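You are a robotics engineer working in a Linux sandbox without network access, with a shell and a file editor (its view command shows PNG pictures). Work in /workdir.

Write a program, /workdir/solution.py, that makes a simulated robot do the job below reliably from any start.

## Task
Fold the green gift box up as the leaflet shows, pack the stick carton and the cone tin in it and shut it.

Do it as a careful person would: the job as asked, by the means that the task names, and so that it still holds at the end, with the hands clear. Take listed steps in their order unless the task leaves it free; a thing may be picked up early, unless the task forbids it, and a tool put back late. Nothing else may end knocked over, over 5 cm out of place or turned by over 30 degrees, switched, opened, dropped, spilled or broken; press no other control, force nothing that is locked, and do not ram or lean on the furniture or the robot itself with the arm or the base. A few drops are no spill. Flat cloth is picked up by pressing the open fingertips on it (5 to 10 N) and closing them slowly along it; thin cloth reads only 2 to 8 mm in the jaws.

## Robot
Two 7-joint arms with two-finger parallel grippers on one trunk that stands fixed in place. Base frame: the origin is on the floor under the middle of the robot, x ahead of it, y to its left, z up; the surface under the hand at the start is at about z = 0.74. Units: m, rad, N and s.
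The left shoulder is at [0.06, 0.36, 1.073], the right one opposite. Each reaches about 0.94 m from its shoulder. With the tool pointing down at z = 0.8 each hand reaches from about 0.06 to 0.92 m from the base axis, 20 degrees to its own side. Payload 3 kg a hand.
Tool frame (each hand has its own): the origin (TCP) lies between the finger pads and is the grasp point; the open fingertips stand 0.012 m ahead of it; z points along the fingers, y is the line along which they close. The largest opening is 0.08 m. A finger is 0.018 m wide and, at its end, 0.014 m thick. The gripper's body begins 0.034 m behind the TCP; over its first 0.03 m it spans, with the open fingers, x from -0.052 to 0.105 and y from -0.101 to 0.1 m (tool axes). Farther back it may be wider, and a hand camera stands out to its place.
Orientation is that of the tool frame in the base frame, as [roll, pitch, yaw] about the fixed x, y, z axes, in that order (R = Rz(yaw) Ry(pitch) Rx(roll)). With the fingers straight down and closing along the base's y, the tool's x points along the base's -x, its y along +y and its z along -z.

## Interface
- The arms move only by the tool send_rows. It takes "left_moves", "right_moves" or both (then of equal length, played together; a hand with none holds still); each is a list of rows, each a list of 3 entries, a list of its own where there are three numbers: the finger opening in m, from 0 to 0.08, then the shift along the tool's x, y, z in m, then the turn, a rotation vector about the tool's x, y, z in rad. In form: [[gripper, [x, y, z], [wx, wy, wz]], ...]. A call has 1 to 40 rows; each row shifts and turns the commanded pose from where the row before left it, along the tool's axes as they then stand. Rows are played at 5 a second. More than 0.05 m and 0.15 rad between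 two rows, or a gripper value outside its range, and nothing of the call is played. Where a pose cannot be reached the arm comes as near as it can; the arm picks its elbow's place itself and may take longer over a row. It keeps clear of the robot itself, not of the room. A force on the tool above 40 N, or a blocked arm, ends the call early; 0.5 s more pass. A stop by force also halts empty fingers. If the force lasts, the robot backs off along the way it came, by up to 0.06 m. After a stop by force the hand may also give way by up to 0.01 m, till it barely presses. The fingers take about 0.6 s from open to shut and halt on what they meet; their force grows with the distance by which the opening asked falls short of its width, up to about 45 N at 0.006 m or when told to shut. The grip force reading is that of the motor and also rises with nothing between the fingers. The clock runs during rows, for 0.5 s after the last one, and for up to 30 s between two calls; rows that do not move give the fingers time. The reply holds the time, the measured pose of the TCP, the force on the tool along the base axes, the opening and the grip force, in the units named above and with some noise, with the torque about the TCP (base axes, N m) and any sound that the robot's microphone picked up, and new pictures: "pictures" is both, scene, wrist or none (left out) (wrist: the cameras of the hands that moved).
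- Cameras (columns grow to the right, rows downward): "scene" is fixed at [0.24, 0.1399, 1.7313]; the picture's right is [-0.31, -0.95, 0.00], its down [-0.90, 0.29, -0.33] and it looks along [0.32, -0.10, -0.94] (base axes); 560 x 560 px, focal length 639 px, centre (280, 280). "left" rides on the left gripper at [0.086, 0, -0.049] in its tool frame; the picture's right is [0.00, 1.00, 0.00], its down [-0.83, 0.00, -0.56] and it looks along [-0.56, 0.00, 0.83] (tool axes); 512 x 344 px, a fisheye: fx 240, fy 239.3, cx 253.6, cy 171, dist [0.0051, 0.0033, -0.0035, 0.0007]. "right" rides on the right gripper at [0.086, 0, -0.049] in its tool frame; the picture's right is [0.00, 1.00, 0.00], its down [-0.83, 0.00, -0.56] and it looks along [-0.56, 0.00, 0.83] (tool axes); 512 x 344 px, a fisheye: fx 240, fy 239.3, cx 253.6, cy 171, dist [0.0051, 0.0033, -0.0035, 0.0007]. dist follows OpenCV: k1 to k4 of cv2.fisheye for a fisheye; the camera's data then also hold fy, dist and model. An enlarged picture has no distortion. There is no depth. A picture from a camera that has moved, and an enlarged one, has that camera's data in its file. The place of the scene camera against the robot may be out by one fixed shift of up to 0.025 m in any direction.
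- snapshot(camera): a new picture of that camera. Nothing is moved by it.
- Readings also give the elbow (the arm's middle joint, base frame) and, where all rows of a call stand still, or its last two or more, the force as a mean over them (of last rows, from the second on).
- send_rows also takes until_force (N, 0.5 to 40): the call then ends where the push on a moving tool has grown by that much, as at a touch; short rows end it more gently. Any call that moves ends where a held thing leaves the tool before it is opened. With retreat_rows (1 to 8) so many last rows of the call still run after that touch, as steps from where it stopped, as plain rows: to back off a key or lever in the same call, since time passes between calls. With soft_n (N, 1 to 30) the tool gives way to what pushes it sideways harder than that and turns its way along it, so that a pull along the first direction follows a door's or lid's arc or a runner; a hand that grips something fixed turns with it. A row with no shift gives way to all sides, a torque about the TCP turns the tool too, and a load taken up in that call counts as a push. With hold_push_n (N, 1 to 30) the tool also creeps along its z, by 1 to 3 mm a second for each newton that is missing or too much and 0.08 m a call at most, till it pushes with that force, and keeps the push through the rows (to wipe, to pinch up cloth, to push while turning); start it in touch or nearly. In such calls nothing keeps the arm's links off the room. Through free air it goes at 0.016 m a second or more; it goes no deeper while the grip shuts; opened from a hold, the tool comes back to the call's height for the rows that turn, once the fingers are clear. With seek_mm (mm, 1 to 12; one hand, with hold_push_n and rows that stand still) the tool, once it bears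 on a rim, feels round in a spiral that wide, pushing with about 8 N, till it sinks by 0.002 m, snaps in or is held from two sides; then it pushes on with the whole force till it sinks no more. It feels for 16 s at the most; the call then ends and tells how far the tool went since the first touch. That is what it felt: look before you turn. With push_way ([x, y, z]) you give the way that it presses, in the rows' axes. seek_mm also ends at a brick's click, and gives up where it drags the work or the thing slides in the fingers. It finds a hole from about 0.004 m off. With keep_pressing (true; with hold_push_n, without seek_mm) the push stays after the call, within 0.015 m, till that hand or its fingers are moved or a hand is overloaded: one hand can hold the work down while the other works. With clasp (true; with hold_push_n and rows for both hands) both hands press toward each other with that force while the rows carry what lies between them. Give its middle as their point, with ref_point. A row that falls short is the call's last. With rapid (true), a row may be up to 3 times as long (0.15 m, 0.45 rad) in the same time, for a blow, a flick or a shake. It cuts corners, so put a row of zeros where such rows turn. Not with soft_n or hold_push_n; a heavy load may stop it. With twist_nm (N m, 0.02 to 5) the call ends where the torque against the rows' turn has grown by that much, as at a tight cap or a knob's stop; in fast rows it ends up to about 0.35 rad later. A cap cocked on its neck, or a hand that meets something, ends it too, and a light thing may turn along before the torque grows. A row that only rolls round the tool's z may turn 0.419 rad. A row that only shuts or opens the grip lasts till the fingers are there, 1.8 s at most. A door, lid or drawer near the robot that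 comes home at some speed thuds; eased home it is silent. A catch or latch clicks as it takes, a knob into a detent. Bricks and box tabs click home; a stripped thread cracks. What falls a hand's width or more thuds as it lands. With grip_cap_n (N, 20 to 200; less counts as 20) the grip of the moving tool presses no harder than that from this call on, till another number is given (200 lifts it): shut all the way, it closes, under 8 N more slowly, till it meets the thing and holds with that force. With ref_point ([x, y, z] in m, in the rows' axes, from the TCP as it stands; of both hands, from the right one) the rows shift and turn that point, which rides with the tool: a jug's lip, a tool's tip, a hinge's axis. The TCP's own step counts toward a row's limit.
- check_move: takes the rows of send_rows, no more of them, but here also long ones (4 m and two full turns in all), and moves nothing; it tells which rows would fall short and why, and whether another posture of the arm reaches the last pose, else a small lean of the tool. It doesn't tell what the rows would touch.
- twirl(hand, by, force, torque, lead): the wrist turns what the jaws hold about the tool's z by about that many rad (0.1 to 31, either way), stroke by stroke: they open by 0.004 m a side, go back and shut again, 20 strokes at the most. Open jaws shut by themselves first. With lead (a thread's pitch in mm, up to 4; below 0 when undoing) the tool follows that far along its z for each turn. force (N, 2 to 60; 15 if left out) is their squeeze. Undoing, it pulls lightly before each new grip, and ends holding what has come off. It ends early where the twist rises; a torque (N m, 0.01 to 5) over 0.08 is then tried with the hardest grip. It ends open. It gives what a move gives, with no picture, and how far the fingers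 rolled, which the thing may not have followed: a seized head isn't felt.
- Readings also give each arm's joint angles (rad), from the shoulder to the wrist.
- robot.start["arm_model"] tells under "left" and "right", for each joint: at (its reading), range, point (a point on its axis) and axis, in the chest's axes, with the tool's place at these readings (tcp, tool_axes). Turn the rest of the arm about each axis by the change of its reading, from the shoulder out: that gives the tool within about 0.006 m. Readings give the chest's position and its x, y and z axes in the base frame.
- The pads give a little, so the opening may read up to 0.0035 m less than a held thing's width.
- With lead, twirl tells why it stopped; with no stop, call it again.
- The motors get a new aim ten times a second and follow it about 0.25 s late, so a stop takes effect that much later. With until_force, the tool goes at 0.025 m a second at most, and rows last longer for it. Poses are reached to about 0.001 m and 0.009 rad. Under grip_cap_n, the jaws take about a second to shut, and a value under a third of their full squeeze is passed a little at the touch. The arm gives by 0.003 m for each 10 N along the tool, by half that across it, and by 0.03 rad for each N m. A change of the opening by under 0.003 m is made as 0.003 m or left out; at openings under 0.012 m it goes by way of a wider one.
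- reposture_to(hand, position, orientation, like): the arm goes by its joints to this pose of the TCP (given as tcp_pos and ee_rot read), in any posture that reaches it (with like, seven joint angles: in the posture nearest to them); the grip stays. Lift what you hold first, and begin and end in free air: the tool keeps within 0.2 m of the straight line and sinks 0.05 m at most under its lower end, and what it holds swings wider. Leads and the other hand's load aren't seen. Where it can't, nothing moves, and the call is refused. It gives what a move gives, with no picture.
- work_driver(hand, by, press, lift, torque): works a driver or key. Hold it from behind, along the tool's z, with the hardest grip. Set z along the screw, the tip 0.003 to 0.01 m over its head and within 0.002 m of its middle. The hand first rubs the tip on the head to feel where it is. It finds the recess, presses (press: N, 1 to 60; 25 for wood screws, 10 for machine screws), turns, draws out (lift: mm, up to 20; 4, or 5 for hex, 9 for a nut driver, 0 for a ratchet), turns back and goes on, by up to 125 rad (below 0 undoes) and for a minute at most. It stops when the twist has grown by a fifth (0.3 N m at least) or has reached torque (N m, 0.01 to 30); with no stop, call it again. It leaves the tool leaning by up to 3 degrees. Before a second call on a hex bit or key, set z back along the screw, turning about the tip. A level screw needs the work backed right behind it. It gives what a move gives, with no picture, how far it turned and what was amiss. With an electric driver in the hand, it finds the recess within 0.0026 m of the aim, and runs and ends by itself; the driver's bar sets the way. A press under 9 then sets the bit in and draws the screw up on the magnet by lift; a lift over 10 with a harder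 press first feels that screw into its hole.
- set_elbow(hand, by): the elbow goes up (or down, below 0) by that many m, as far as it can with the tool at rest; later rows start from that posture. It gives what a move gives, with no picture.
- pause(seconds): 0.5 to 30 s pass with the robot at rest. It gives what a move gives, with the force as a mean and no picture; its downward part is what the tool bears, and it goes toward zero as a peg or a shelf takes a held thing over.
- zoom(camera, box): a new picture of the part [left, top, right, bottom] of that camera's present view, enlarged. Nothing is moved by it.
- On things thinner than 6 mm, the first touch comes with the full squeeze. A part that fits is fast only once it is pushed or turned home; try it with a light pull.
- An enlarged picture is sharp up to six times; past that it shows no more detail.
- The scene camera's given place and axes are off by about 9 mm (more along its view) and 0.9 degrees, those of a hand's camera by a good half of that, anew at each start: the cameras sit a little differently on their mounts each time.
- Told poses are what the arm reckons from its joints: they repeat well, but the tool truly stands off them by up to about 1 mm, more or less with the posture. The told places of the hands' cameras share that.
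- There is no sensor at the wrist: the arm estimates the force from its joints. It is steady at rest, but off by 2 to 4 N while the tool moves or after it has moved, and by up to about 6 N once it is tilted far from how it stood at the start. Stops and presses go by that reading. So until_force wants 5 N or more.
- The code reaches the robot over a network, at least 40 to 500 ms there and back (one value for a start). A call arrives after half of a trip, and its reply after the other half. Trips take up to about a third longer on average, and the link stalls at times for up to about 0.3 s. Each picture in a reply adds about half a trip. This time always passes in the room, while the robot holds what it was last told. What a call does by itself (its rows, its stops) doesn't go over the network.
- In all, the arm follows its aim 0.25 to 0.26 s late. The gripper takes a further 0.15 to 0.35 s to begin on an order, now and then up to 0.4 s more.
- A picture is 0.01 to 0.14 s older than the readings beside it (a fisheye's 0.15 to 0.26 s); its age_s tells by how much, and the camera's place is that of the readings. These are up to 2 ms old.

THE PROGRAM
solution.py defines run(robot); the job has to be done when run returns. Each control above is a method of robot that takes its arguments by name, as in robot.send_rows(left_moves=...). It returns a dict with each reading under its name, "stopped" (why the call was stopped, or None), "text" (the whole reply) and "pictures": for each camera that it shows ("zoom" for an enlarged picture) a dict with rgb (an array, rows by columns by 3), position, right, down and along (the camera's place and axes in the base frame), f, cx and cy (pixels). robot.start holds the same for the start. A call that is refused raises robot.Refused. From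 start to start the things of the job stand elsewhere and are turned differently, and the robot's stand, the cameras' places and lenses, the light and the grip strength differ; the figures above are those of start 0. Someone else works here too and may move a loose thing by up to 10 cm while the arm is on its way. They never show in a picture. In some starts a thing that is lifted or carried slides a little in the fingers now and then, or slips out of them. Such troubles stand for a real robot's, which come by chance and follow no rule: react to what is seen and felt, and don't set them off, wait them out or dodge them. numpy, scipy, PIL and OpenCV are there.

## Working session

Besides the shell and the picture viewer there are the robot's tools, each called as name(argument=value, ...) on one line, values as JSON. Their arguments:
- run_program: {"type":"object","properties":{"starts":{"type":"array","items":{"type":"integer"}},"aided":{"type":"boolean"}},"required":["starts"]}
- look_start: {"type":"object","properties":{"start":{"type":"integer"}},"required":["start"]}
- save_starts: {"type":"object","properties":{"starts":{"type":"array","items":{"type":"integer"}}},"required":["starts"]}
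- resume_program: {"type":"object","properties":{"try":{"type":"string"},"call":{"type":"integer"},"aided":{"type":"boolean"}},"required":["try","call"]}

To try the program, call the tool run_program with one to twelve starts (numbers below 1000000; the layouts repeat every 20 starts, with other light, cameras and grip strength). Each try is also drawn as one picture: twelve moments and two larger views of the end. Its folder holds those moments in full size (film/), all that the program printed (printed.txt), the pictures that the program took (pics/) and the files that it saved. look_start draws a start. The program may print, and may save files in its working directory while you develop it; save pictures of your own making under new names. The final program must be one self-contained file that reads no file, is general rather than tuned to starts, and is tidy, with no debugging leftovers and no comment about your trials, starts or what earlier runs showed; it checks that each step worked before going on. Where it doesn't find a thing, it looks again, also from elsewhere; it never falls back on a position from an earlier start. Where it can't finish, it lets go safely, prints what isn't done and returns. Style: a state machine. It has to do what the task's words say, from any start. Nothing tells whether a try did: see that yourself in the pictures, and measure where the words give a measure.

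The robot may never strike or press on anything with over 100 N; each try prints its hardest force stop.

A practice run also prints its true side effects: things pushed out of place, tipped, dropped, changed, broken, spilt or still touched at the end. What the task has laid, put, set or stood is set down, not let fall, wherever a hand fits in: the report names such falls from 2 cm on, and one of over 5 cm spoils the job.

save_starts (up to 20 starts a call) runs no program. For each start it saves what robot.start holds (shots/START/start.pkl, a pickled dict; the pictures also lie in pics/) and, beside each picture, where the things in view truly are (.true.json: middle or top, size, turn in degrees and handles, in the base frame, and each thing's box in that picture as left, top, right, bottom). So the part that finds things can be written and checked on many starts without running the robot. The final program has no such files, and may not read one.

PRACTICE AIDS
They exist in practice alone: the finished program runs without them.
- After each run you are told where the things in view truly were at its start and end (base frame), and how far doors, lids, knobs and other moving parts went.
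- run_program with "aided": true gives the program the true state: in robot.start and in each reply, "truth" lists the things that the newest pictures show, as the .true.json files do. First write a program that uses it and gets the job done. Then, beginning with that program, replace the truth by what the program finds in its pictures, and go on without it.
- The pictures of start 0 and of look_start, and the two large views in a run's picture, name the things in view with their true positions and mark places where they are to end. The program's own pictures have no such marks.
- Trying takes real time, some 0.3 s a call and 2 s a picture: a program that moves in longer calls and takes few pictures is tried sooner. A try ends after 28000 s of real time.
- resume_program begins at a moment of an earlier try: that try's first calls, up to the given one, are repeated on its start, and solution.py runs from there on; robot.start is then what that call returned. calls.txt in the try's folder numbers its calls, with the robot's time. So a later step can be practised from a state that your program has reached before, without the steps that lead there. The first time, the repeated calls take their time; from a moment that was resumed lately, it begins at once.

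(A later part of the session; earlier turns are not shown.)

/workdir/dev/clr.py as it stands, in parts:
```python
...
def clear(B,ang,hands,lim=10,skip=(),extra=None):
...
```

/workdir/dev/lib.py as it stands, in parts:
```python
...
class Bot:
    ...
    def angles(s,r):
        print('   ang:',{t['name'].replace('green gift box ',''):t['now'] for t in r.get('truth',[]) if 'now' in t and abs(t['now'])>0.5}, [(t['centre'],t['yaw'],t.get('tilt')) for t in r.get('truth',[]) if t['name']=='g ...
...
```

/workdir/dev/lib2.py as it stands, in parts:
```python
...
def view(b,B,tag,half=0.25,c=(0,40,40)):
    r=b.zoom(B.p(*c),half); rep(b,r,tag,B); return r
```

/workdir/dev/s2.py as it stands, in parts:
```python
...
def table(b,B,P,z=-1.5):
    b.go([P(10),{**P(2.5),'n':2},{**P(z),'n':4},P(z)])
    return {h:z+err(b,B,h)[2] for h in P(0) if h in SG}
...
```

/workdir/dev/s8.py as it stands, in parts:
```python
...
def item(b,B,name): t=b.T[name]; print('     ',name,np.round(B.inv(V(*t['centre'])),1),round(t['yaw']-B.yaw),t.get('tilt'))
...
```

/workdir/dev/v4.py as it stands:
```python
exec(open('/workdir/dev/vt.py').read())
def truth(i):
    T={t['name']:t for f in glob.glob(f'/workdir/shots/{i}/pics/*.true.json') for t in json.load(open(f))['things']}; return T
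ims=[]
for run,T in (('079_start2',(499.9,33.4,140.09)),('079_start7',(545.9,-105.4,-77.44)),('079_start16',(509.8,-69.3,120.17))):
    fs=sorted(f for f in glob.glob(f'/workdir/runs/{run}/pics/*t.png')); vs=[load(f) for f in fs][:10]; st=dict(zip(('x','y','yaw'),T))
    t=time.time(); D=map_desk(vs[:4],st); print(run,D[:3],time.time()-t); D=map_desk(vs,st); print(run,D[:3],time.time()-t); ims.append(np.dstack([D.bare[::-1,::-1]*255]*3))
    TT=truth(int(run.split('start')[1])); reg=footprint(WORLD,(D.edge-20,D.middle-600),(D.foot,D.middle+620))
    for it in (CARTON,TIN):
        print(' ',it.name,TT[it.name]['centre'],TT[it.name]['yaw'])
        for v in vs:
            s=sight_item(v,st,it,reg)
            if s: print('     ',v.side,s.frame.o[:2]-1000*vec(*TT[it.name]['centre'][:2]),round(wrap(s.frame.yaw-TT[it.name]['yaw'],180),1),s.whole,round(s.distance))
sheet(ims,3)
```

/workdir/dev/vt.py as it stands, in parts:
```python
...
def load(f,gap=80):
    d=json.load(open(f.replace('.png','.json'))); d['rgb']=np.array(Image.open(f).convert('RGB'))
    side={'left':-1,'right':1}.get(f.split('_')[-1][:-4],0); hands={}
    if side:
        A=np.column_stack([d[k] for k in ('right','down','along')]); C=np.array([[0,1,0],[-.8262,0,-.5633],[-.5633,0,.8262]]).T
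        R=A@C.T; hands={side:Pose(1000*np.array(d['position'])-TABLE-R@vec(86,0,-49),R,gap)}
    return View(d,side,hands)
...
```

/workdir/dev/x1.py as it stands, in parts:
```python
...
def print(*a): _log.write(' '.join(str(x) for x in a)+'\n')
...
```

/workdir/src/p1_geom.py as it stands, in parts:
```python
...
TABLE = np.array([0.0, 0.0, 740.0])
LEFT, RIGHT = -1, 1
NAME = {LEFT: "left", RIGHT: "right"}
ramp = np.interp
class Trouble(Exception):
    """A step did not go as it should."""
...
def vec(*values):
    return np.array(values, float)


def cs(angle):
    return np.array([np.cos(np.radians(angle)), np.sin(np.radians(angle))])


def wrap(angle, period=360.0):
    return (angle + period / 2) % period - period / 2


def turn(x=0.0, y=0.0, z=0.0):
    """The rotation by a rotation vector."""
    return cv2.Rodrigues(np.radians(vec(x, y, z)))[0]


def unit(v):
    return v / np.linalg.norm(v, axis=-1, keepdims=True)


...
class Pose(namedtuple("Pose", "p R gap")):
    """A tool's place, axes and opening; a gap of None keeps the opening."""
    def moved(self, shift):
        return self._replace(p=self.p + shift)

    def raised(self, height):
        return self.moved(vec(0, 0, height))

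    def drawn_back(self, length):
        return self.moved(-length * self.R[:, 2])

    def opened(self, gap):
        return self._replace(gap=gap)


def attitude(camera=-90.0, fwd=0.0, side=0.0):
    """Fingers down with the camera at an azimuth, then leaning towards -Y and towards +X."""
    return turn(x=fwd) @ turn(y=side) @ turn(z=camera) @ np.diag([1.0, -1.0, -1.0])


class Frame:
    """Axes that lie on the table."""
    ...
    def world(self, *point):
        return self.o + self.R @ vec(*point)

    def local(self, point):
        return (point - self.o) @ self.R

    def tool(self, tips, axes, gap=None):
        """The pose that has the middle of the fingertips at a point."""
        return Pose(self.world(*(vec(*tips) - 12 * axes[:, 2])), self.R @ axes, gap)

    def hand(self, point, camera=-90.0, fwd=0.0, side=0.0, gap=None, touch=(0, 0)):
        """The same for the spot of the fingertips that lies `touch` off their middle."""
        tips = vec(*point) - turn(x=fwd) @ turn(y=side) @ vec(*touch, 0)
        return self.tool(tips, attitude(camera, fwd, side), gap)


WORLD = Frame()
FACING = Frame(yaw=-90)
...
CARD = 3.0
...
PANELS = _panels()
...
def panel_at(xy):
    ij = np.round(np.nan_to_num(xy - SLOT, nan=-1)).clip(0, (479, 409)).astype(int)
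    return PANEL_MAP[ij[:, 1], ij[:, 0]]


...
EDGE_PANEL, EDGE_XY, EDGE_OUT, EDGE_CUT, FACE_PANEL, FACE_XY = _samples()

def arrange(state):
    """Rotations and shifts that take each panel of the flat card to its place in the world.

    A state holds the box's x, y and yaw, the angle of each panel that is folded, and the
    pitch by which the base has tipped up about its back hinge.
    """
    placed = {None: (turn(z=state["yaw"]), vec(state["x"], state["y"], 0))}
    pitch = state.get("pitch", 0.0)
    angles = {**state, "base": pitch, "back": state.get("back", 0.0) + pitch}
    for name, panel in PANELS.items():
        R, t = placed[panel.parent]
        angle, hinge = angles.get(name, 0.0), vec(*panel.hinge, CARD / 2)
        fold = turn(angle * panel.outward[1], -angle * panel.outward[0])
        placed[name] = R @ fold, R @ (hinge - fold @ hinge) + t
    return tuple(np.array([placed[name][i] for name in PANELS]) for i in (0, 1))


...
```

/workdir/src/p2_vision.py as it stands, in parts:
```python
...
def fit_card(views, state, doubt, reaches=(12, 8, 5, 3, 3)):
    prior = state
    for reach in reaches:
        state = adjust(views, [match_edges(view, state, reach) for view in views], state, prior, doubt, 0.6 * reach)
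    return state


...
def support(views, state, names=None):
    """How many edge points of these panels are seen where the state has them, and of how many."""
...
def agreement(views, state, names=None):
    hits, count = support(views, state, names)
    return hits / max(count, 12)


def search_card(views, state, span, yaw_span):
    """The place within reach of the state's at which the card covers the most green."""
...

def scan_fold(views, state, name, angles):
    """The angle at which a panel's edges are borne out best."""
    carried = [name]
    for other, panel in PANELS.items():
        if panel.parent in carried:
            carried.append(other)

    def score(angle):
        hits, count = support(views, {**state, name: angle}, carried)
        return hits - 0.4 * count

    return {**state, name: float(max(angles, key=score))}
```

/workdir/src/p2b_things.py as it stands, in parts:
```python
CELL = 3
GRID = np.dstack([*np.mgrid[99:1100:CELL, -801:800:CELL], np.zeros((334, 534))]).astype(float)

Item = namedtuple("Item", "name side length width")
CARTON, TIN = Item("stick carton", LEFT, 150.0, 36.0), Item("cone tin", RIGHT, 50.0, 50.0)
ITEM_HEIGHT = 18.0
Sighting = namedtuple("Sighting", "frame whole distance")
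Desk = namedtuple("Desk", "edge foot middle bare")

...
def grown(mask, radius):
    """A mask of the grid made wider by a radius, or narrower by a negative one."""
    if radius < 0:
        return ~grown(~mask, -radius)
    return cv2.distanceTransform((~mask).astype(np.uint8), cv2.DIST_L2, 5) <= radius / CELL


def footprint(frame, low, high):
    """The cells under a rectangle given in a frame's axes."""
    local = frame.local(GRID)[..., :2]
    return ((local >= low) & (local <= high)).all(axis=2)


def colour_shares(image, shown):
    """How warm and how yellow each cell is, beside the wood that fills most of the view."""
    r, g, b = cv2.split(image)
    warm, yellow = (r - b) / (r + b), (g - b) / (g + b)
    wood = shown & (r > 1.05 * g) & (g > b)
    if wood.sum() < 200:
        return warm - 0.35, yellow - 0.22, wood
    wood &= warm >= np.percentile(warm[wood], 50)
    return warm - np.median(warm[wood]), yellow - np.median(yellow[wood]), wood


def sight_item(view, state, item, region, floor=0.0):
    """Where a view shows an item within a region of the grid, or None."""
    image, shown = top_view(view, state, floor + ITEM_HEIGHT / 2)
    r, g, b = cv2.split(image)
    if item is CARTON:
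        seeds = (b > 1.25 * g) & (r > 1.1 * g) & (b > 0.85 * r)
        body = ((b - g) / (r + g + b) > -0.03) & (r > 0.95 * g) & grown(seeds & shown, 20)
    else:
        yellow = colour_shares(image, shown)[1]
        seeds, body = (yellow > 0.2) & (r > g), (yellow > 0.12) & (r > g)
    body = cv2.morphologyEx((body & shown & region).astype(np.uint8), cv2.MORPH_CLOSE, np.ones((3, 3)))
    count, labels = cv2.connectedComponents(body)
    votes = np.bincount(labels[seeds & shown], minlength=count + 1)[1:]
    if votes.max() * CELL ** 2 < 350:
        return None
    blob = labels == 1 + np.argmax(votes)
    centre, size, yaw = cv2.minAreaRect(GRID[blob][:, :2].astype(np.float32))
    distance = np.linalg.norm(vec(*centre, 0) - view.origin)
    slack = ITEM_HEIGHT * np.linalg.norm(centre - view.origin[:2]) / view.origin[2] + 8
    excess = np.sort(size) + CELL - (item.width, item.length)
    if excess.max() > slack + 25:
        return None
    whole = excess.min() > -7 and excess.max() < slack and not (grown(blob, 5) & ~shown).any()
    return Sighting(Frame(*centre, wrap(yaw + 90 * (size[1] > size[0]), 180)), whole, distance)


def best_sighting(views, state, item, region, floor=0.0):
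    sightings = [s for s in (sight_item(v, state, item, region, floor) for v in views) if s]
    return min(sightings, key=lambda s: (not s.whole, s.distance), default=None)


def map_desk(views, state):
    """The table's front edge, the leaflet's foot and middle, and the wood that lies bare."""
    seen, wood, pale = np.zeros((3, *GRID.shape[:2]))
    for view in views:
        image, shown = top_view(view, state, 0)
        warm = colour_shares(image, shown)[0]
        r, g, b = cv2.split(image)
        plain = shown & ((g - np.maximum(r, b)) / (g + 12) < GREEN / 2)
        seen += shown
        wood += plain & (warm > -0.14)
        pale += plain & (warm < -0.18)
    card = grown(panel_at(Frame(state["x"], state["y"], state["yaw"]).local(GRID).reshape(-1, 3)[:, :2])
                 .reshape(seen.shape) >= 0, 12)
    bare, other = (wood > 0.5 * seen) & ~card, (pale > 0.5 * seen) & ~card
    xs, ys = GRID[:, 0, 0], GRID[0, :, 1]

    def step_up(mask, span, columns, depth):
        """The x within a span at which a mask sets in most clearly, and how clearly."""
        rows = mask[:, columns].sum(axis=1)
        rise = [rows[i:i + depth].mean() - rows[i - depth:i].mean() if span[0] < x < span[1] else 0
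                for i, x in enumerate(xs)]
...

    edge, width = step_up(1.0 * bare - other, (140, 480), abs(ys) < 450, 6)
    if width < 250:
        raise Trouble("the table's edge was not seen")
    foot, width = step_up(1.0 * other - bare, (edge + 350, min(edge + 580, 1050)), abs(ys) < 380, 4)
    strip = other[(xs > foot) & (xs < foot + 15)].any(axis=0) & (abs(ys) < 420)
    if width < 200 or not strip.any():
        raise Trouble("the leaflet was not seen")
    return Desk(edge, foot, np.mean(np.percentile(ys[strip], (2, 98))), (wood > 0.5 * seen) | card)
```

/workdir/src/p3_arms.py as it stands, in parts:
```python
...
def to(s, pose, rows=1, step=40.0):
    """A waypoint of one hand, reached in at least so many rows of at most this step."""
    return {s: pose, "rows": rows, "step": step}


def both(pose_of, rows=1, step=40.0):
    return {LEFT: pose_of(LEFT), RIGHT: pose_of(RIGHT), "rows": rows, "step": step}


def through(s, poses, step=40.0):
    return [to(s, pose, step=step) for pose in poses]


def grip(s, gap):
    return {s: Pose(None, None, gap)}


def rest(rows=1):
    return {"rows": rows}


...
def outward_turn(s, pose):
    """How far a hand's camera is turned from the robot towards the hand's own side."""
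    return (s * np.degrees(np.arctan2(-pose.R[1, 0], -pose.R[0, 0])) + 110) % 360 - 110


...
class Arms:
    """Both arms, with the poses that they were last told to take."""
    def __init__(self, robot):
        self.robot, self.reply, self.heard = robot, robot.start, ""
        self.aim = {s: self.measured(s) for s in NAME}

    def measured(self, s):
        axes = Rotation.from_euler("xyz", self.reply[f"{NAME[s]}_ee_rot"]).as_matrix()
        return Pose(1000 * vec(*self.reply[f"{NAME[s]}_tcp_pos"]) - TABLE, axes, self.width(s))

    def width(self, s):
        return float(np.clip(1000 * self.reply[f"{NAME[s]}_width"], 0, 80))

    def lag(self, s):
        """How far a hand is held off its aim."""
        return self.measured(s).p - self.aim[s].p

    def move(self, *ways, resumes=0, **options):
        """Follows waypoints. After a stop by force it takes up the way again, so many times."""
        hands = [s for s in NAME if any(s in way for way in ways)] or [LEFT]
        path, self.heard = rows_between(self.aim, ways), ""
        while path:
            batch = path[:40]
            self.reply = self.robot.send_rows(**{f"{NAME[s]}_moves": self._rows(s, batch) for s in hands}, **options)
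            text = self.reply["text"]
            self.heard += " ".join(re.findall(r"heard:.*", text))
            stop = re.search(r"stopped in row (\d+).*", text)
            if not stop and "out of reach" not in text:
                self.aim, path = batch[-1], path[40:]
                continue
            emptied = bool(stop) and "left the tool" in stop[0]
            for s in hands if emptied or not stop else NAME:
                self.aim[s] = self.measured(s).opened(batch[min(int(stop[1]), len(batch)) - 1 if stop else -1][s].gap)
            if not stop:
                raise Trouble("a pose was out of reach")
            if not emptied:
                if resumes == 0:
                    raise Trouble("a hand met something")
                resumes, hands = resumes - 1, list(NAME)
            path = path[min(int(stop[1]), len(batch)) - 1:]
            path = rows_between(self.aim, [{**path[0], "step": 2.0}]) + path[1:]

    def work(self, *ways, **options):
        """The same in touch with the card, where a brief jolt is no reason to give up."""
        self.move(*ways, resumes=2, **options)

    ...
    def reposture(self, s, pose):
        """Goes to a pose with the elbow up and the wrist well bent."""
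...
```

```bash
cd /workdir; cat > src/p4_poses.py <<'E'
# ---------------------------------------------------------------- where the hands go

UP = vec(0, 0, 1)
SHOULDER = {s: vec(60, -360 * s, 333) for s in NAME}
PIVOT = (0, 40, 0)


def from_shoulder(s, point):
    return np.linalg.norm((point - SHOULDER[s])[..., :2], axis=-1)


def blend(x, knots, table):
    """The row of a table that lies at x between its knots."""
    return [ramp(x, knots, column) for column in np.transpose(table)]


def survey_pose(s, x, y, z, outward=0.0, fwd=0.0, side=0.0):
    return FACING.hand((-y, x, z), -90 + s * outward, fwd, s * side, gap=80)


def overlook_pose(box, s):
    return box.hand((s * 250, -10, 210), -90 + s * 65, side=s * 12, gap=80)


def slide_path(start, goal, desk):
    """The places through which the flat card slides, keeping off the leaflet."""
    swing, a, b = wrap(goal.yaw - start.yaw), start.world(*PIVOT), goal.world(*PIVOT)
    count = int((np.linalg.norm(b - a) + 2.9 * abs(swing)) / 10) + 2
    path = [start]
    for t in np.arange(1, count + 1) / count:
        R, pivot = turn(z=start.yaw + t * swing), a + t * (b - a)
        pivot[0] = min(pivot[0], desk.foot - 30 - ((EDGE_XY - PIVOT[:2]) @ R[0, :2]).max())
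        path.append(Frame(*(pivot - R @ PIVOT)[:2], start.yaw + t * swing))
    return path


def next_slide(start, goal, desk):
    """The next stretch of the card's way; one that lies far turned round needs two."""
    turned = wrap(start.yaw - goal.yaw)
    if abs(turned) <= 100:
        return slide_path(start, goal, desk), 1
    yaw = goal.yaw + 80 * np.sign(turned)
    pivot = vec(min(desk.foot - 280, max(desk.edge + 175, 460)), -60 * np.sign(turned), 0)
    return slide_path(start, Frame(*(pivot - turn(z=yaw) @ PIVOT)[:2], yaw), desk), -1


def notch_pose(card, s, notch, camera, out, z):
    """Shut fingers in the notch between an ear and a wing, or so far outside it."""
    point = (notch * (127 + out), 123.5 + 0.25 * out, z)
    lean = ramp(from_shoulder(s, card.world(*point)), (735, 800), (0, 12))
    return card.hand(point, camera, side=-notch * lean, gap=0, touch=(-notch * 14, 0))


def front_pose(box, y, z, lean=0.0):
    """The left fingers at the front wall's edge, to both sides of its thumb cut."""
    return box.hand((0, y, z), -90, lean, gap=26, touch=(0, 9))


def rear_pose(box, y, z, lean=0.0):
    """The right fingers behind the lid or the back wall."""
    return box.hand((20, y, z), 90, -lean, gap=70, touch=(0, -9))


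def pin_pose(box, y, lean=26):
    """The right fingertips on the card's middle line."""
    return box.hand((0, y, 3 + 9 * cs(lean)[1]), 90, -lean, gap=70)


def front_grip_pose(box, s, z, gap=None):
    return box.hand((s * 60, -56.5 - 0.035 * z, z), -90 + s * 90, 2, s * 20, gap)


def tuck_grip_pose(box, s, angle, radius, gap=None, roll=0.0):
    """A hand on the upright tuck flap; `roll` tips the box up about its edge on that side."""
    y, z = (56.5, 1.5) + radius * cs(angle)
    pose = box.hand((s * 50, y, z), -90 + s * 90, angle - 90, s * 8, gap)
    tip, edge = box.R @ turn(y=s * roll) @ box.R.T, box.world(s * 108.2, 0, 0)
    return Pose(edge + tip @ (pose.p - edge) + UP * roll / 8.5, tip @ pose.R, gap)


def flap_pose(box, s, hinge, along, normal, posture, gap):
    """A fingertip on the outer face of a flap that swings about an upright hinge."""
    camera, fwd, side, z, radius = posture
    axes = attitude(-90 + s * (camera + 90), fwd, s * side)
    half = 9 * abs(normal @ axes[:, 0]) + (7 if gap else 14) * abs(normal @ axes[:, 1])
    tips = hinge + radius * along + (CARD / 2 + half) * normal
    tips[2] = z
    return box.tool(tips + s * (gap / 2 + 7 if gap else 0) * axes[:, 1], axes, gap)


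EAR_POSTURES = {
    "back": ((20, -14, 30, 32, 43), (5, -8, 30, 30, 40), (-35, -6, 38, 32, 38), (-45, -8, 43, 27, 35)),
    "front": ((-75, 14, 22, 31, 36), (-75, 14, 22, 31, 36), (-77, 7, 22, 29, 37), (-78, 2, 23, 29, 35))}
WING_POSTURES = ((-13, -26, 30, 130, 38), (-32, -17, 38, 127, 38), (-60, 9, 31, 126, 38), (-88, 35, 15, 125, 38))


def ear_pose(box, s, wall, wall_angle, angle):
    u, posture = (1 if wall == "back" else -1), blend(angle, (-28, 0, 65, 132), EAR_POSTURES[wall])
    (c, sn), (wall_c, wall_s) = cs(angle), cs(wall_angle)
    out, inward = vec(s, 0, 0), vec(0, -u * wall_s, wall_c)
    hinge = vec(s * 105, u * (56.5 + posture[3] * wall_c), 0)
    return flap_pose(box, s, hinge, c * out + sn * inward, sn * out - c * inward, posture, 80 if u > 0 else 0)


def wing_pose(box, s, angle):
    c, sn = cs(angle)
    posture = blend(angle, (-10, 50, 110, 165), WING_POSTURES)
    return flap_pose(box, s, vec(s * 97, 56.5, 0), vec(s * c, -sn, 0), vec(s * sn, c, 0), posture, 0)


def side_pose(box, s, x, z, lean, outward=90.0, normal=(1, 0), y=0.0):
    """Shut fingers that touch a side flap, whose outer face has this normal, at a point."""
    axes, normal = attitude(-90 + s * outward, side=s * lean), vec(s * normal[0], 0, normal[1])
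    tips = vec(s * x, y, z) + axes[:, :2] @ ((9, 14) * np.sign(np.round(normal @ axes[:, :2], 6)))
    tips[1] = y
    return box.tool(tips, axes, 0)


def raising_pose(box, s, angle, roll=0.0):
    """Shut fingers that lift a side flap to an angle, while the box is tipped by `roll`."""
    short, depth = ramp(angle, (0, 14), (0, 1.2)), ramp(angle, (0, 24, 45, 89), (36, 35, 32, 30))
    lean = ramp(angle, (0, 24, 40, 65, 89), (30, 35, 44, 38, 16))
    angle += roll
    c, sn = cs(angle)
    end = 216.4 * cs(roll) + (-108.2, 1.5) + (126.3 - short) * vec(c, sn) + 1.5 * vec(sn, -c)
    x, z = end - depth * cs(min(lean, 90 - angle))[::-1]
    outward, y = blend(angle, (56, 86), ((90, 0), (0, -8)))
    return side_pose(box, s, x, z, lean, outward, (sn, -c) if angle > 50 else (1, 0), y)


FOLD_OVER = ((109.7, 96, 15), (98, 95.5, 13), (88, 90, 10), (79.5, 81, 6), (73.5, 71, 2), (71, 64.5, 0),
             (70, 60, 0), (68, 55, 0), (62, 48, 0), (58, 40, 0), (58, 24, 0))


def folding_pose(box, s, x, z, lean, gap=64.0):
    """The back of the inner finger on a side flap."""
    return box.hand((s * x, -8, z), side=s * lean, gap=gap, touch=(-s * (gap / 2 + 14), 0))


def crease_pose(box, angle, gap=None, down=0.0):
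    """The right hand on the tuck flap, which is bent forward by an angle."""
    c, sn = cs(angle)
    return box.hand((66, 56.5 - 27 * sn, 172.5 + 27 * c - down), 180, angle, 55, gap)


def along_lid(angle):
    return vec(-cs(angle)[1], cs(angle)[0])


LID_HINGE = vec(56.5, 62.7)


def tucking_spot(lid, tuck, lean):
    """Where the front finger bears on the tuck flap, as Y and z."""
    flap = lid + tuck
    spot = LID_HINGE + 109.8 * along_lid(lid) + 33 * along_lid(flap) + 1.5 * cs(flap)
    return spot + (14 * (along_lid(flap) + cs(lean)) if flap < 90 + lean else 0)


def lid_pose(box, spot, lean, gap):
    """The right hand with the inner edge of its front fingertip at a spot."""
    return box.hand((0, *(spot + cs(lean) * gap / 2)), 0, lean, gap=gap)


def pressing_pose(box, lid, radius, lean, gap):
    """The same with its rear fingertip on the lid, so far from the hinge."""
    return lid_pose(box, LID_HINGE + radius * along_lid(lid) + 1.5 * cs(lid) - gap * cs(lean), lean, gap)


def carton_pose(box, s, gap):
    """The hand that holds the carton by one end, leaning in over the front wall."""
    return box.tool((s * 62, 3, 67), attitude(90 - s * 90, 38, -s * 24), gap)


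E
python3 - <<'E'
p=open('/workdir/src/p2b_things.py').read()
a=p.index('    centre, size, yaw = cv2.minAreaRect'); b=p.index('def best_sighting')
p=p[:a]+'''    centre, size, yaw = cv2.minAreaRect(GRID[blob][:, :2].astype(np.float32))
    frame = Frame(*centre, wrap(yaw + 90 * (size[1] > size[0]), 180))
    seen, expected = frame.local(GRID[blob])[:, :2], silhouette(item, frame, view.camera(state)[0] - (0, 0, floor))
    excess = np.ptp(seen, axis=0) + CELL - np.ptp(expected, axis=0)
    if excess.max() > 30:
        return None
    shift = (seen.max(axis=0) + seen.min(axis=0) - expected.max(axis=0) - expected.min(axis=0)) / 2
    whole = abs(excess).max() < 11 and not (grown(blob, 5) & ~shown).any()
    return Sighting(Frame(*frame.world(*shift, 0)[:2], frame.yaw), whole, np.linalg.norm(frame.o - view.origin))


'''+p[b:]
p=p.replace('''def sight_item(''','''def silhouette(item, frame, eye):
    """An item's corners in its own axes, as an eye sees them on the plane of its middle."""
    if item is TIN:
        outline = cs(np.arange(0, 360, 15)).T * item.width / 2
    else:
        outline = vec((1, 1), (1, -1), (-1, -1), (-1, 1)) * (item.length, item.width) / 2
    eye = frame.local(eye)
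    return np.vstack([eye[:2] + (outline - eye[:2]) * (eye[2] - ITEM_HEIGHT / 2) / (eye[2] - z)
                      for z in (0, ITEM_HEIGHT)])


def sight_item(''').replace('Item = namedtuple("Item", "name side length width")','Item = namedtuple("Item", "name length width")').replace('"stick carton", LEFT, ','"stick carton", ').replace('"cone tin", RIGHT, ','"cone tin", ')
p=p.replace('''    card = grown(panel_at(Frame(state["x"], state["y"], state["yaw"]).local(GRID).reshape(-1, 3)[:, :2])
                 .reshape(seen.shape) >= 0, 12)''','''    card = grown(under_card(frame_of(state)), 12)''').replace('''def colour_shares''','''def under_card(frame):
    """The cells under the flat card."""
    return panel_at(frame.local(GRID).reshape(-1, 3)[:, :2]).reshape(GRID.shape[:2]) >= 0


def colour_shares''')
p=p.replace('''    """How warm and how yellow each cell is, beside the wood that fills most of the view."""''','''    """How much warmer and yellower each cell is than the wood in the view."""''').replace('return warm - 0.35, yellow - 0.22, wood','return warm - 0.35, yellow - 0.22').replace('np.median(yellow[wood]), wood','np.median(yellow[wood])')
open('/workdir/src/p2b_things.py','w').write(p)
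p=open('/workdir/src/p1_geom.py').read()
p=p.replace('''def arrange(state):''','''def frame_of(state):
    return Frame(state["x"], state["y"], state["yaw"])


def arrange(state):''')
open('/workdir/src/p1_geom.py','w').write(p)
E
cat > dev/t1.py <<'E'
import numpy as np,os
os.chdir('/workdir/tmp')
O={}; 
for f in 'lib lib2 st s2 s3 s4 s5 s6 s7 s8 s9 s10'.split(): exec(open(f'/workdir/dev/{f}.py').read(),O)
for f in 'p1_geom p2_vision p2b_things p3_arms p4_poses'.split(): exec(open(f'/workdir/src/{f}.py').read())
B=Frame(480,60,-87); b=O['Frame']((.48,.06),-87)
def c(n,a,o): print(n,np.abs(a.p+TABLE-1000*o[0]).max().round(2),np.abs(a.R-o[1]).max().round(4),a.gap,o[2],end=' | ')
for s,h in NAME.items():
    c('ear',ear_pose(B,s,'back',84,50),O['ear_pose'](b,s,1,50,84)); c('ear',ear_pose(B,s,'front',88,100),O['ear_pose'](b,s,-1,100,88))
    c('hold',front_grip_pose(B,s,29),O['hold_pose'](b,h,29)); c('tuck',tuck_grip_pose(B,s,85,203,0,8.5),O['tuck_pose'](b,h,85,203,0,8.5,1))
    c('wing',wing_pose(B,s,110),O['wing_pose'](b,s,110,(-60,9,31,126,38))); c('side',side_pose(B,s,200,50,20,40,(.9,-.3),-3),O['side_pose'](b,s,200,50,20,40,(.9,-.3),-3))
    c('fold',folding_pose(B,s,88,90,10),O['SP'](b,s,88,90,10)); print()
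c('crease',crease_pose(B,40,0,2),O['cpose'](b,40,27,0,2)); c('shut',lid_pose(B,tucking_spot(8,72,0),0,60),O['shut_pose'](b,8,72,0,60)); c('shut',lid_pose(B,tucking_spot(50,118,19),19,36),O['shut_pose'](b,50,118,19,36))
c('press',pressing_pose(B,70,77,10,50),O['press_pose'](b,70,10,50,77)); c('carton',carton_pose(B,-1,0),O['CP'](b,(-62,3,67,38,24,0),0))
E
python3 dev/t1.py; python3 dev/v4.py 2>&1 | grep -v False
```

```text
ear 0.0 0.0 80 0.08 | ear 0.0 0.0 0 0.0 | hold 0.06 0.0 None None | tuck 0.0 0.0 0 0.0 | wing 0.0 0.0 0 0.0 | side 0.0 0.0 0 0.0 | fold 0.0 0.0 64.0 0.064 | 
ear 0.0 0.0 80 0.08 | ear 0.0 0.0 0 0.0 | hold 0.06 0.0 None None | tuck 0.0 0.0 0 0.0 | wing 0.0 0.0 0 0.0 | side 0.0 0.0 0 0.0 | fold 0.0 0.0 64.0 0.064 | 
crease 0.0 0.0 0 0.0 | shut 0.0 0.0 60 0.06 | shut 0.0 0.0 36 0.036 | press 0.0 0.0 50 0.05 | carton 0.0 0.0 0 0.0 | 079_start2 (np.float64(243.0), np.float64(735.0), np.float64(94.5)) 0.5187504291534424
079_start2 (np.float64(249.0), np.float64(738.0), np.float64(94.5)) 1.7634646892547607
  stick carton [0.448, 0.418, 0.749] -41.0
      -1 [-5.21  2.02] -0.4 True 442
      1 [-2.78  3.54] 0.9 True 530
  cone tin [0.503, -0.359, 0.749] 111.0
      1 [ 3.71 -4.11] -39.4 True 369
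      -1 [-1.53 -1.92] 5.6 True 703
      1 [ 2.46 -2.96] 24.0 True 437
      -1 [ 6.09 -8.08] -27.3 True 450
      -1 [-1.37 -0.53] 5.6 True 454
      1 [ 5.1  -3.28] 5.6 True 459
079_start7 (np.float64(393.0), np.float64(867.0), np.float64(-31.499999999999986)) 0.4429960250854492
079_start7 (np.float64(396.0), np.float64(864.0), np.float64(-34.500000000000014)) 1.5032546520233154
  stick carton [0.551, 0.315, 0.749] 63.0
      -1 [-1.04 -4.38] 0.4 True 399
      1 [-11.26  -4.6 ] 0.4 True 673
      1 [ 7.79 -3.44] -1.1 True 513
  cone tin [0.494, -0.349, 0.749] 19.0
      1 [-4.77 -2.08] -64.0 True 344
      -1 [13.13  0.08] 89.4 True 695
      1 [-5.72 -2.79] -19.0 True 427
      -1 [ 4.81 -1.41] 52.6 True 492
      -1 [ 6.7  -2.19] 71.0 True 361
      1 [ 7.36 -2.54] 37.3 True 408
      1 [-3.41 -0.68] 71.0 True 358
079_start16 (np.float64(246.0), np.float64(720.0), np.float64(-126.00000000000003)) 0.5039780139923096
079_start16 (np.float64(246.0), np.float64(714.0), np.float64(-124.50000000000001)) 1.5572075843811035
  stick carton [0.38, 0.267, 0.749] 148.0
      -1 [-1.66 -3.42] -0.0 True 379
  cone tin [0.474, -0.43, 0.749] 76.0
      1 [-8.2   4.76] 14.0 True 449
      -1 [-3.46  2.36] 14.0 True 539
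      -1 [ 0.08 10.99] -4.4 True 428
      -1 [-0.38 -2.73] 37.2 True 436
      1 [-7.94 10.13] -4.4 True 407
      1 [-9.93 16.29] 37.2 True 418
```

```bash
cd /workdir; cat > src/p5_job.py <<'E'
# ---------------------------------------------------------------- keeping track of things

class Bench:
    """The arms, what is known of the things on the table, and the holds that the steps share."""

    def __init__(self, robot):
        self.arms = Arms(robot)
        self.card, self.slack = {}, {}
        self.desk = None
        self.items, self.packed = {}, []

    @property
    def box(self):
        return frame_of(self.card)

    def expect(self, angles, slack):
        """Notes the angles at which panels should now stand, and by how much they may not."""
        self.card.update(angles)
        self.slack.update(dict.fromkeys(angles, slack))

    def require(self, name, low, high=180):
        if not low <= self.card[name] <= high:
            raise Trouble(f"the {name} stands at {self.card[name]:.0f} degrees")

    def look(self, *sides, scan=None):
        """Finds the box again; `scan` names panels that may stand anywhere in a range of angles."""
        views = self.arms.views(*sides)
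        self.card = follow_card(views, self.card, self.slack, scan or {})
        return views

    def overlook(self, *sides):
        """Brings hands that are clear of the box to its sides, in a good posture."""
        poses = {s: overlook_pose(self.box, s) for s in sides}
        self.arms.move(poses)
        for s in sides:
            joints = self.arms.reply[f"{NAME[s]}_joint angles"]
            if max(abs(joints[2]), abs(joints[4])) > 0.4:
                self.arms.reposture(s, poses[s])

    def let_go(self):
        """Frees both hands from whatever they touch and lifts them clear."""
        arms = self.arms
        if arms.load:
            self.set_down()
        for s in NAME:
            pose = arms.measured(s).opened(arms.aim[s].gap)
            if pose.p[2] > 190 and arms.width(s) > 60:
                continue
            if arms.width(s) > 1.5:
                pose = pose.opened(max(pose.gap, 40))
            free = pose.drawn_back(60)
            arms.work(to(s, pose, 2), rest(3), to(s, free, step=15), to(s, free.raised(max(0, 260 - free.p[2]))))

    def touch_table(self, pose_at, sides):
        """The height at which fingertips that come down meet the table, or -1.5 beyond its edge."""
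        self.arms.work(*({s: pose_at(s, z) for s in sides} | rest(rows) for z, rows in ((10, 1), (2.5, 2), (-1.5, 4))),
                       rest())
        return {s: self.arms.lag(s)[2] - 1.5 for s in sides}

    def pin(self, s, pose, depth, pull=0.0):
        """Presses the card to the table; `pull` is the force along Y that the hand will bear."""
        sink = unit((SHOULDER[s] - pose.p) * (1, 1, 0)) * (0.5, 0.28, 0) - UP
        brace = self.box.R @ vec(0, pull, 0) * (0.42, 0.3, 0)
        self.arms.work(to(s, pose.raised(10)), to(s, pose.raised(2.5), 2), to(s, pose, 2),
                       to(s, pose.moved(2.5 * sink), 2), to(s, pose.moved(depth * sink + brace), 3), rest(2))
        if not depth - 2.2 < self.arms.lag(s)[2] < depth + 4:
            raise Trouble("the fingertips did not land on the card")

    def unpin(self, s, pose, height):
        self.arms.work(to(s, pose.raised(3), 3), to(s, pose.raised(3 + height)))

    def pinch(self, s, thickness):
        self.arms.work(grip(s, 0), rest(3))
        if abs(self.arms.width(s) - thickness) > 1.8:
            raise Trouble("the fingers missed the card")

    def hold_front(self, s):
        """Takes the front wall between the fingers and presses the box down by it."""
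        box = self.box
        self.arms.move(to(s, box.hand((s * 150, -70, 140), -90 + s * 90, side=s * 15, gap=40)),
                       to(s, front_grip_pose(box, s, 100)), to(s, front_grip_pose(box, s, 29), step=25))
        self.pinch(s, CARD)
        self.arms.work(to(s, front_grip_pose(box, s, 25), 3), rest())
        return box

    def release_front(self, s, box):
        self.arms.work(to(s, front_grip_pose(box, s, 29), 2), grip(s, 40), rest(2),
                       to(s, front_grip_pose(box, s, 110)), to(s, front_grip_pose(box, s, 140).moved(box.R[:, 0] * s * 110)))

    def hold_tuck(self, s):
        """Takes the tuck flap from above, stands the lid upright and presses the box down by it."""
        box, arms = self.box, self.arms
        angle = self.card["back"] + 0.7 * self.card["lid"]
        arms.move(to(s, box.hand((s * 160, 20, 275), -90 + s * 80, side=s * 10, gap=80)),
                  to(s, tuck_grip_pose(box, s, angle, 255)), to(s, tuck_grip_pose(box, s, angle, 203), step=25))
        self.pinch(s, CARD)
        arms.work(to(s, tuck_grip_pose(box, s, angle, 200.5), 2),
                  *through(s, (tuck_grip_pose(box, s, a, 200.5) for a in np.linspace(angle, 90, 5)[1:])),
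                  to(s, tuck_grip_pose(box, s, 90, 199.5)), rest())
        self.expect({"back": 89.5, "lid": 0.5}, 1.0)
        return box

    def release_tuck(self, s, box):
        self.arms.work(to(s, tuck_grip_pose(box, s, 90, 203), 2), grip(s, 80), rest(2),
                       to(s, tuck_grip_pose(box, s, 90, 260)),
                       to(s, box.hand((s * 200, 10, 270), -90 + s * 75, side=s * 10)))

    # ------------------------------------------------------------ the items

    def on_desk(self):
        desk = self.desk
        return footprint(WORLD, (desk.edge - 20, desk.end - 20), (desk.foot + 60, desk.end + 1220))

    def note_items(self, views, items=(CARTON, TIN)):
        """Takes the items' places from pictures; tells whether all were seen whole."""
        sightings = {item: best_sighting(views, self.card, item, self.on_desk()) for item in items}
        for item, seen in sightings.items():
            if seen and (seen.whole or item not in self.items):
                self.items[item] = seen.frame
        return all(seen and seen.whole for seen in sightings.values())

    def search_item(self, item):
        """Looks over the table from several places till the item shows."""
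        self.items.pop(item, None)
        for x, y, outward in ((400, 220, 0), (480, 330, 0), (560, 300, 150), (520, 250, -40)):
            self.arms.move(both(lambda s: survey_pose(s, x, self.box.o[1] / 2 - s * y, 290, outward, -10 * cs(outward)[0])))
            if self.note_items(self.arms.views(*NAME), [item]):
                break
        self.overlook(*NAME)
        if item not in self.items:
            raise Trouble(f"the {item.name} was not found")

    def hand_for(self, item):
        return LEFT if self.items[item].o[1] > self.box.o[1] else RIGHT

    def room(self):
        """How far each cell lies from things that are tall enough to meet a hand."""
        desk = self.desk
        tall = footprint(WORLD, (desk.foot + 15, desk.middle - 225), (2000, desk.middle + 225))
        tall |= GRID[..., 1] < desk.end - 20
        if self.card.get("front", 0) > 30:
            tall |= footprint(self.box, (-150, -62), (150, 66))
        return cv2.distanceTransform((~tall).astype(np.uint8), cv2.DIST_L2, 5) * CELL

    def grasp_pose(self, s, item, offset):
        """The open hand round an item, `offset` from its middle, turned so that it has room."""
        lying, room = self.items[item], self.room()
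        if item is TIN:
            cameras = [180 + s * outward for outward in (0, 45, 90, -45, 135)]
        else:
            cameras = [lying.yaw, lying.yaw + 180]
        poses = [WORLD.hand((*(lying.o[:2] + offset * cs(camera)), 9), camera, gap=80) for camera in cameras]
        outline = vec((-52, 0, 0), (110, 0, 0), *((x, y, 0) for x in (-20, 20) for y in (-101, -50, 50, 101)))

        def merit(pose):
            i, j = ((pose.p + outline @ pose.R.T - GRID[0, 0])[:, :2] / CELL).clip(0, vec(*room.shape) - 1).astype(int).T
            turned = outward_turn(s, pose)
            return (min(room[i, j].min(), 25) - abs(turned - 30) / 20 - 50 * (not -55 < turned < 190)
                    - max(0, from_shoulder(s, pose.p) - 770))

        return max(poses, key=merit)

    def pick(self, item, offset=0.0):
        """Takes an item off the table, after a last look from just above it. Gives the hand."""
        arms = self.arms
        for _ in range(4):
            if item not in self.items:
                self.search_item(item)
            s, before = self.hand_for(item), self.items[item]
            pose = self.grasp_pose(s, item, offset)
            arms.move(to(s, pose.raised(130)), to(s, pose.raised(65)))
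            seen = best_sighting(arms.views(s), self.card, item, self.on_desk())
            if seen:
                self.items[item] = seen.frame
                if seen.whole and np.linalg.norm(seen.frame.o - before.o) < 25 and self.hand_for(item) == s:
                    break
            arms.move(to(s, pose.raised(170)))
            if not self.note_items(arms.views(s), [item]) and not seen:
                self.overlook(s)
                del self.items[item]
        else:
            raise Trouble(f"the {item.name} was not seen clearly")
        pose = self.grasp_pose(s, item, offset)
        arms.move(to(s, pose.raised(45)), to(s, pose.raised(16)))
        arms.move(to(s, pose, 3), until_force=12)
        arms.move(grip(s, 0), rest(4), grip_cap_n=20)
        if abs(arms.width(s) - (item.width - 1.3)) > 3:
            raise Trouble(f"the fingers missed the {item.name}")
        arms.load = s, pose.opened(0)
        del self.items[item]
        return s

    def put(self, gap, clear):
        """Opens the hand that holds an item and takes it away to a pose."""
        s, self.arms.load = self.arms.load[0], None
        self.arms.move(grip(s, gap), rest(2))
        self.arms.move(to(s, clear.opened(gap), step=30), grip_cap_n=200)

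    def set_down(self, pose=None):
        """Sets the held item on the table, by default where it was taken."""
        s, pose = self.arms.load[0], pose or self.arms.load[1]
        height = max(60, self.arms.aim[s].p[2] - pose.p[2])
        self.arms.move(to(s, self.arms.aim[s].raised(pose.p[2] + height - self.arms.aim[s].p[2])),
                       to(s, pose.raised(height)), to(s, pose.raised(10)), to(s, pose.raised(0.3), 3), rest())
        self.put(80, pose.raised(120))

    def park(self, item, busy):
        """Moves an item to the nearest bare spot outside a part of the table."""
        s, lying, desk = self.hand_for(item), self.items[item], self.desk
        for other, frame in self.items.items():
            if other is not item:
                busy = busy | grown(under_item(other, frame), 70)
        free = ~grown(busy, 15) & grown(desk.bare | grown(under_item(item, lying), 30), -15)
        handy = (self.room() > 125) & (from_shoulder(s, GRID) < 700) & (GRID[..., 0] > 330)
        handy &= s * (self.second_place().o[1] - GRID[..., 1]) > 290
        options = []
        for yaw in (0, 90):
            size = np.ceil(vec(item.width, item.length)[::1 if yaw else -1] / CELL).astype(int)
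            spots = GRID[handy & (cv2.erode(free.astype(np.uint8), np.ones(size)) > 0)]
            cost = np.linalg.norm(spots - lying.o, axis=1) + abs(wrap(yaw - lying.yaw, 180))
            if len(spots):
                options.append((cost.min(), Frame(*spots[np.argmin(cost), :2], yaw)))
        if not options:
            raise Trouble(f"there is no room to put the {item.name} aside")
        spot = min(options, key=lambda option: option[0])[1]
        s = self.pick(item)
        taken = self.arms.load[1]
        outward = wrap(s * (spot.yaw - 180) - 45, 180) + 45 if item is CARTON else outward_turn(s, taken)
        self.set_down(WORLD.hand((*spot.o[:2], 9), 180 + s * outward, gap=0))
        self.items[item] = spot
        self.note_items(self.arms.views(s), [item])
        self.overlook(s)

    def first_place(self):
        """Where the front and back walls are raised: the front edge well on the table or well off it."""
        edge = self.desk.edge
        return Frame(max(385, edge + (145 if edge < 285 else 80)), ramp(edge, (300, 380), (-20, -60)), -90)

    def second_place(self):
        """Where the rest is done."""
        return Frame(max(min(480, self.desk.foot - 240), self.desk.edge + 85), 60, -90)


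E
python3 - <<'E'
p=open('/workdir/src/p2b_things.py').read()
p=p.replace('"edge foot middle bare"','"edge end foot middle bare"').replace('''def colour_shares''','''def under_item(item, frame):
    half = vec(item.length, item.width) / 2
    return footprint(frame, -half, half)


def colour_shares''')
p=p.replace('''    return Desk(edge, foot, np.mean(np.percentile(ys[strip], (2, 98))), (wood > 0.5 * seen) | card)''','''    middle, depth = np.mean(np.percentile(ys[strip], (2, 98))), (xs > edge + 20) & (xs < foot)
    beyond = (other[depth].sum(axis=0) > np.maximum(2 * bare[depth].sum(axis=0), 15)) & (ys < middle - 450)
    bare = grown(grown(bare | card, 9), -9)
    return Desk(edge, ys[beyond].max() if beyond.any() else middle - 600, foot, middle, bare)''').replace('''"""The table's front edge, the leaflet's foot and middle, and the wood that lies bare."""''','''"""The table's front edge and right end, the leaflet's foot and middle, and the bare wood."""''')
open('/workdir/src/p2b_things.py','w').write(p)
p=open('/workdir/src/p2_vision.py').read()
a=p.index('def scan_fold')
p=p[:a]+'''def scan_fold(views, state, name, low, high):
    """The angle within a range at which a panel's edges are borne out best."""
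    carried = [name]
    for other, panel in PANELS.items():
        if panel.parent in carried or name == "pitch":
            carried.append(other)

    def score(angle):
        hits, count = support(views, {**state, name: angle}, carried)
        return hits - 0.4 * count

    return float(max(np.arange(low, high + 1, 3.0 if len(carried) == 1 else 2.0), key=score))


def follow_card(views, state, slack, scan):
    """The card's state in new views, also where the card has been pushed meanwhile."""
    for pushed in (False, True):
        trial = search_card(views, state, 140, 45) if pushed else state
        if scan:
            trial = fit_card(views, trial, {"x": 8, "y": 8, "yaw": 3, **slack}, (10, 6, 4))
            for name, (low, high) in scan.items():
                trial[name] = scan_fold(views, trial, name, low, high)
        trial = fit_card(views, trial, {"x": 8, "y": 8, "yaw": 3, **slack})
        if agreement(views, trial) > 0.6:
            return trial
    raise Trouble("the box was not seen clearly")


'''
open('/workdir/src/p2_vision.py','w').write(p)
p=open('/workdir/src/p3_arms.py').read()
p=p.replace('''        self.aim = {s: self.measured(s) for s in NAME}

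''','''        self.aim = {s: self.measured(s) for s in NAME}
        self.load = None

''',1).replace('''            stop = re.search(r"stopped in row (\\d+).*", text)
''','''            stop = re.search(r"(?:stopped|ended) \\D*(\\d+).*", text)
''').replace('''            if not emptied:
''','''            if emptied and self.load:
                self.load = None
                raise Trouble("an item slipped from the fingers")
            if not emptied:
''')
open('/workdir/src/p3_arms.py','w').write(p)
E
grep -h -i "until\|touch\|grown" runs/0*/log.txt | cut -c1-250 | sort | uniq | head -8
```

```text
[touch -114] t=11.8 l: e=[ 1.1 -1.5 -2.2] a=0.3 F=[-1.6  2.  14.1] w=0.0 r: e=[-1.  -0.4 -0.2] a=0.3 F=[-4.8 -1.5 -1.3] w=0.0
[touch -114] t=12.3 l: e=[-0.5 -2.7 -4.4] a=0.6 F=[ 0.3  5.2 17.5] w=0.0 r: e=[-3.   0.3 -0.2] a=0.2 F=[-6.5  0.7 -0.6] w=0.0
[touch -115] t=10.9 l: e=[ 0.9 -1.6 -2. ] a=0.3 F=[-2.2  2.1 14.4] w=0.0 r: e=[-1.  -0.4 -0.1] a=0.3 F=[-3.6 -0.7 -2.2] w=0.0
[touch -115] t=11.4 l: e=[-0.4 -2.7 -4.3] a=0.6 F=[ 0.   5.5 17.8] w=0.0 r: e=[-2.1  0.2 -0.2] a=0.1 F=[-5.1 -0.7 -1. ] w=0.0
[touch -116] t=10.4 l: e=[-0.5 -2.6 -4.3] a=0.6 F=[-0.1  5.6 17.9] w=0.0 r: e=[-1.2 -0.  -0.2] a=0.2 F=[-3.5  0.7 -1.4] w=0.0
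[touch -116] t=10.6 l: e=[ 0.7 -0.4 -1.9] a=0.2 F=[-3.4  3.5 18.3] w=0.0 r: e=[-0.5  0.1  0.2] a=0.2 F=[-1.2  0.3 -2.1] w=0.0
[touch -116] t=9.9 l: e=[ 0.7 -1.4 -2. ] a=0.3 F=[-2.6  2.4 14.7] w=0.0 r: e=[-0.4 -0.1 -0.1] a=0.3 F=[-2.8 -0.4 -2.2] w=0.0
[touch -117] t=9.0 l: e=[ 0.7 -1.4 -2. ] a=0.3 F=[-2.8  2.8 14.8] w=0.0 r: e=[-0.1  0.4 -0.1] a=0.4 F=[-0.5 -0.3 -1.6] w=0.0
```

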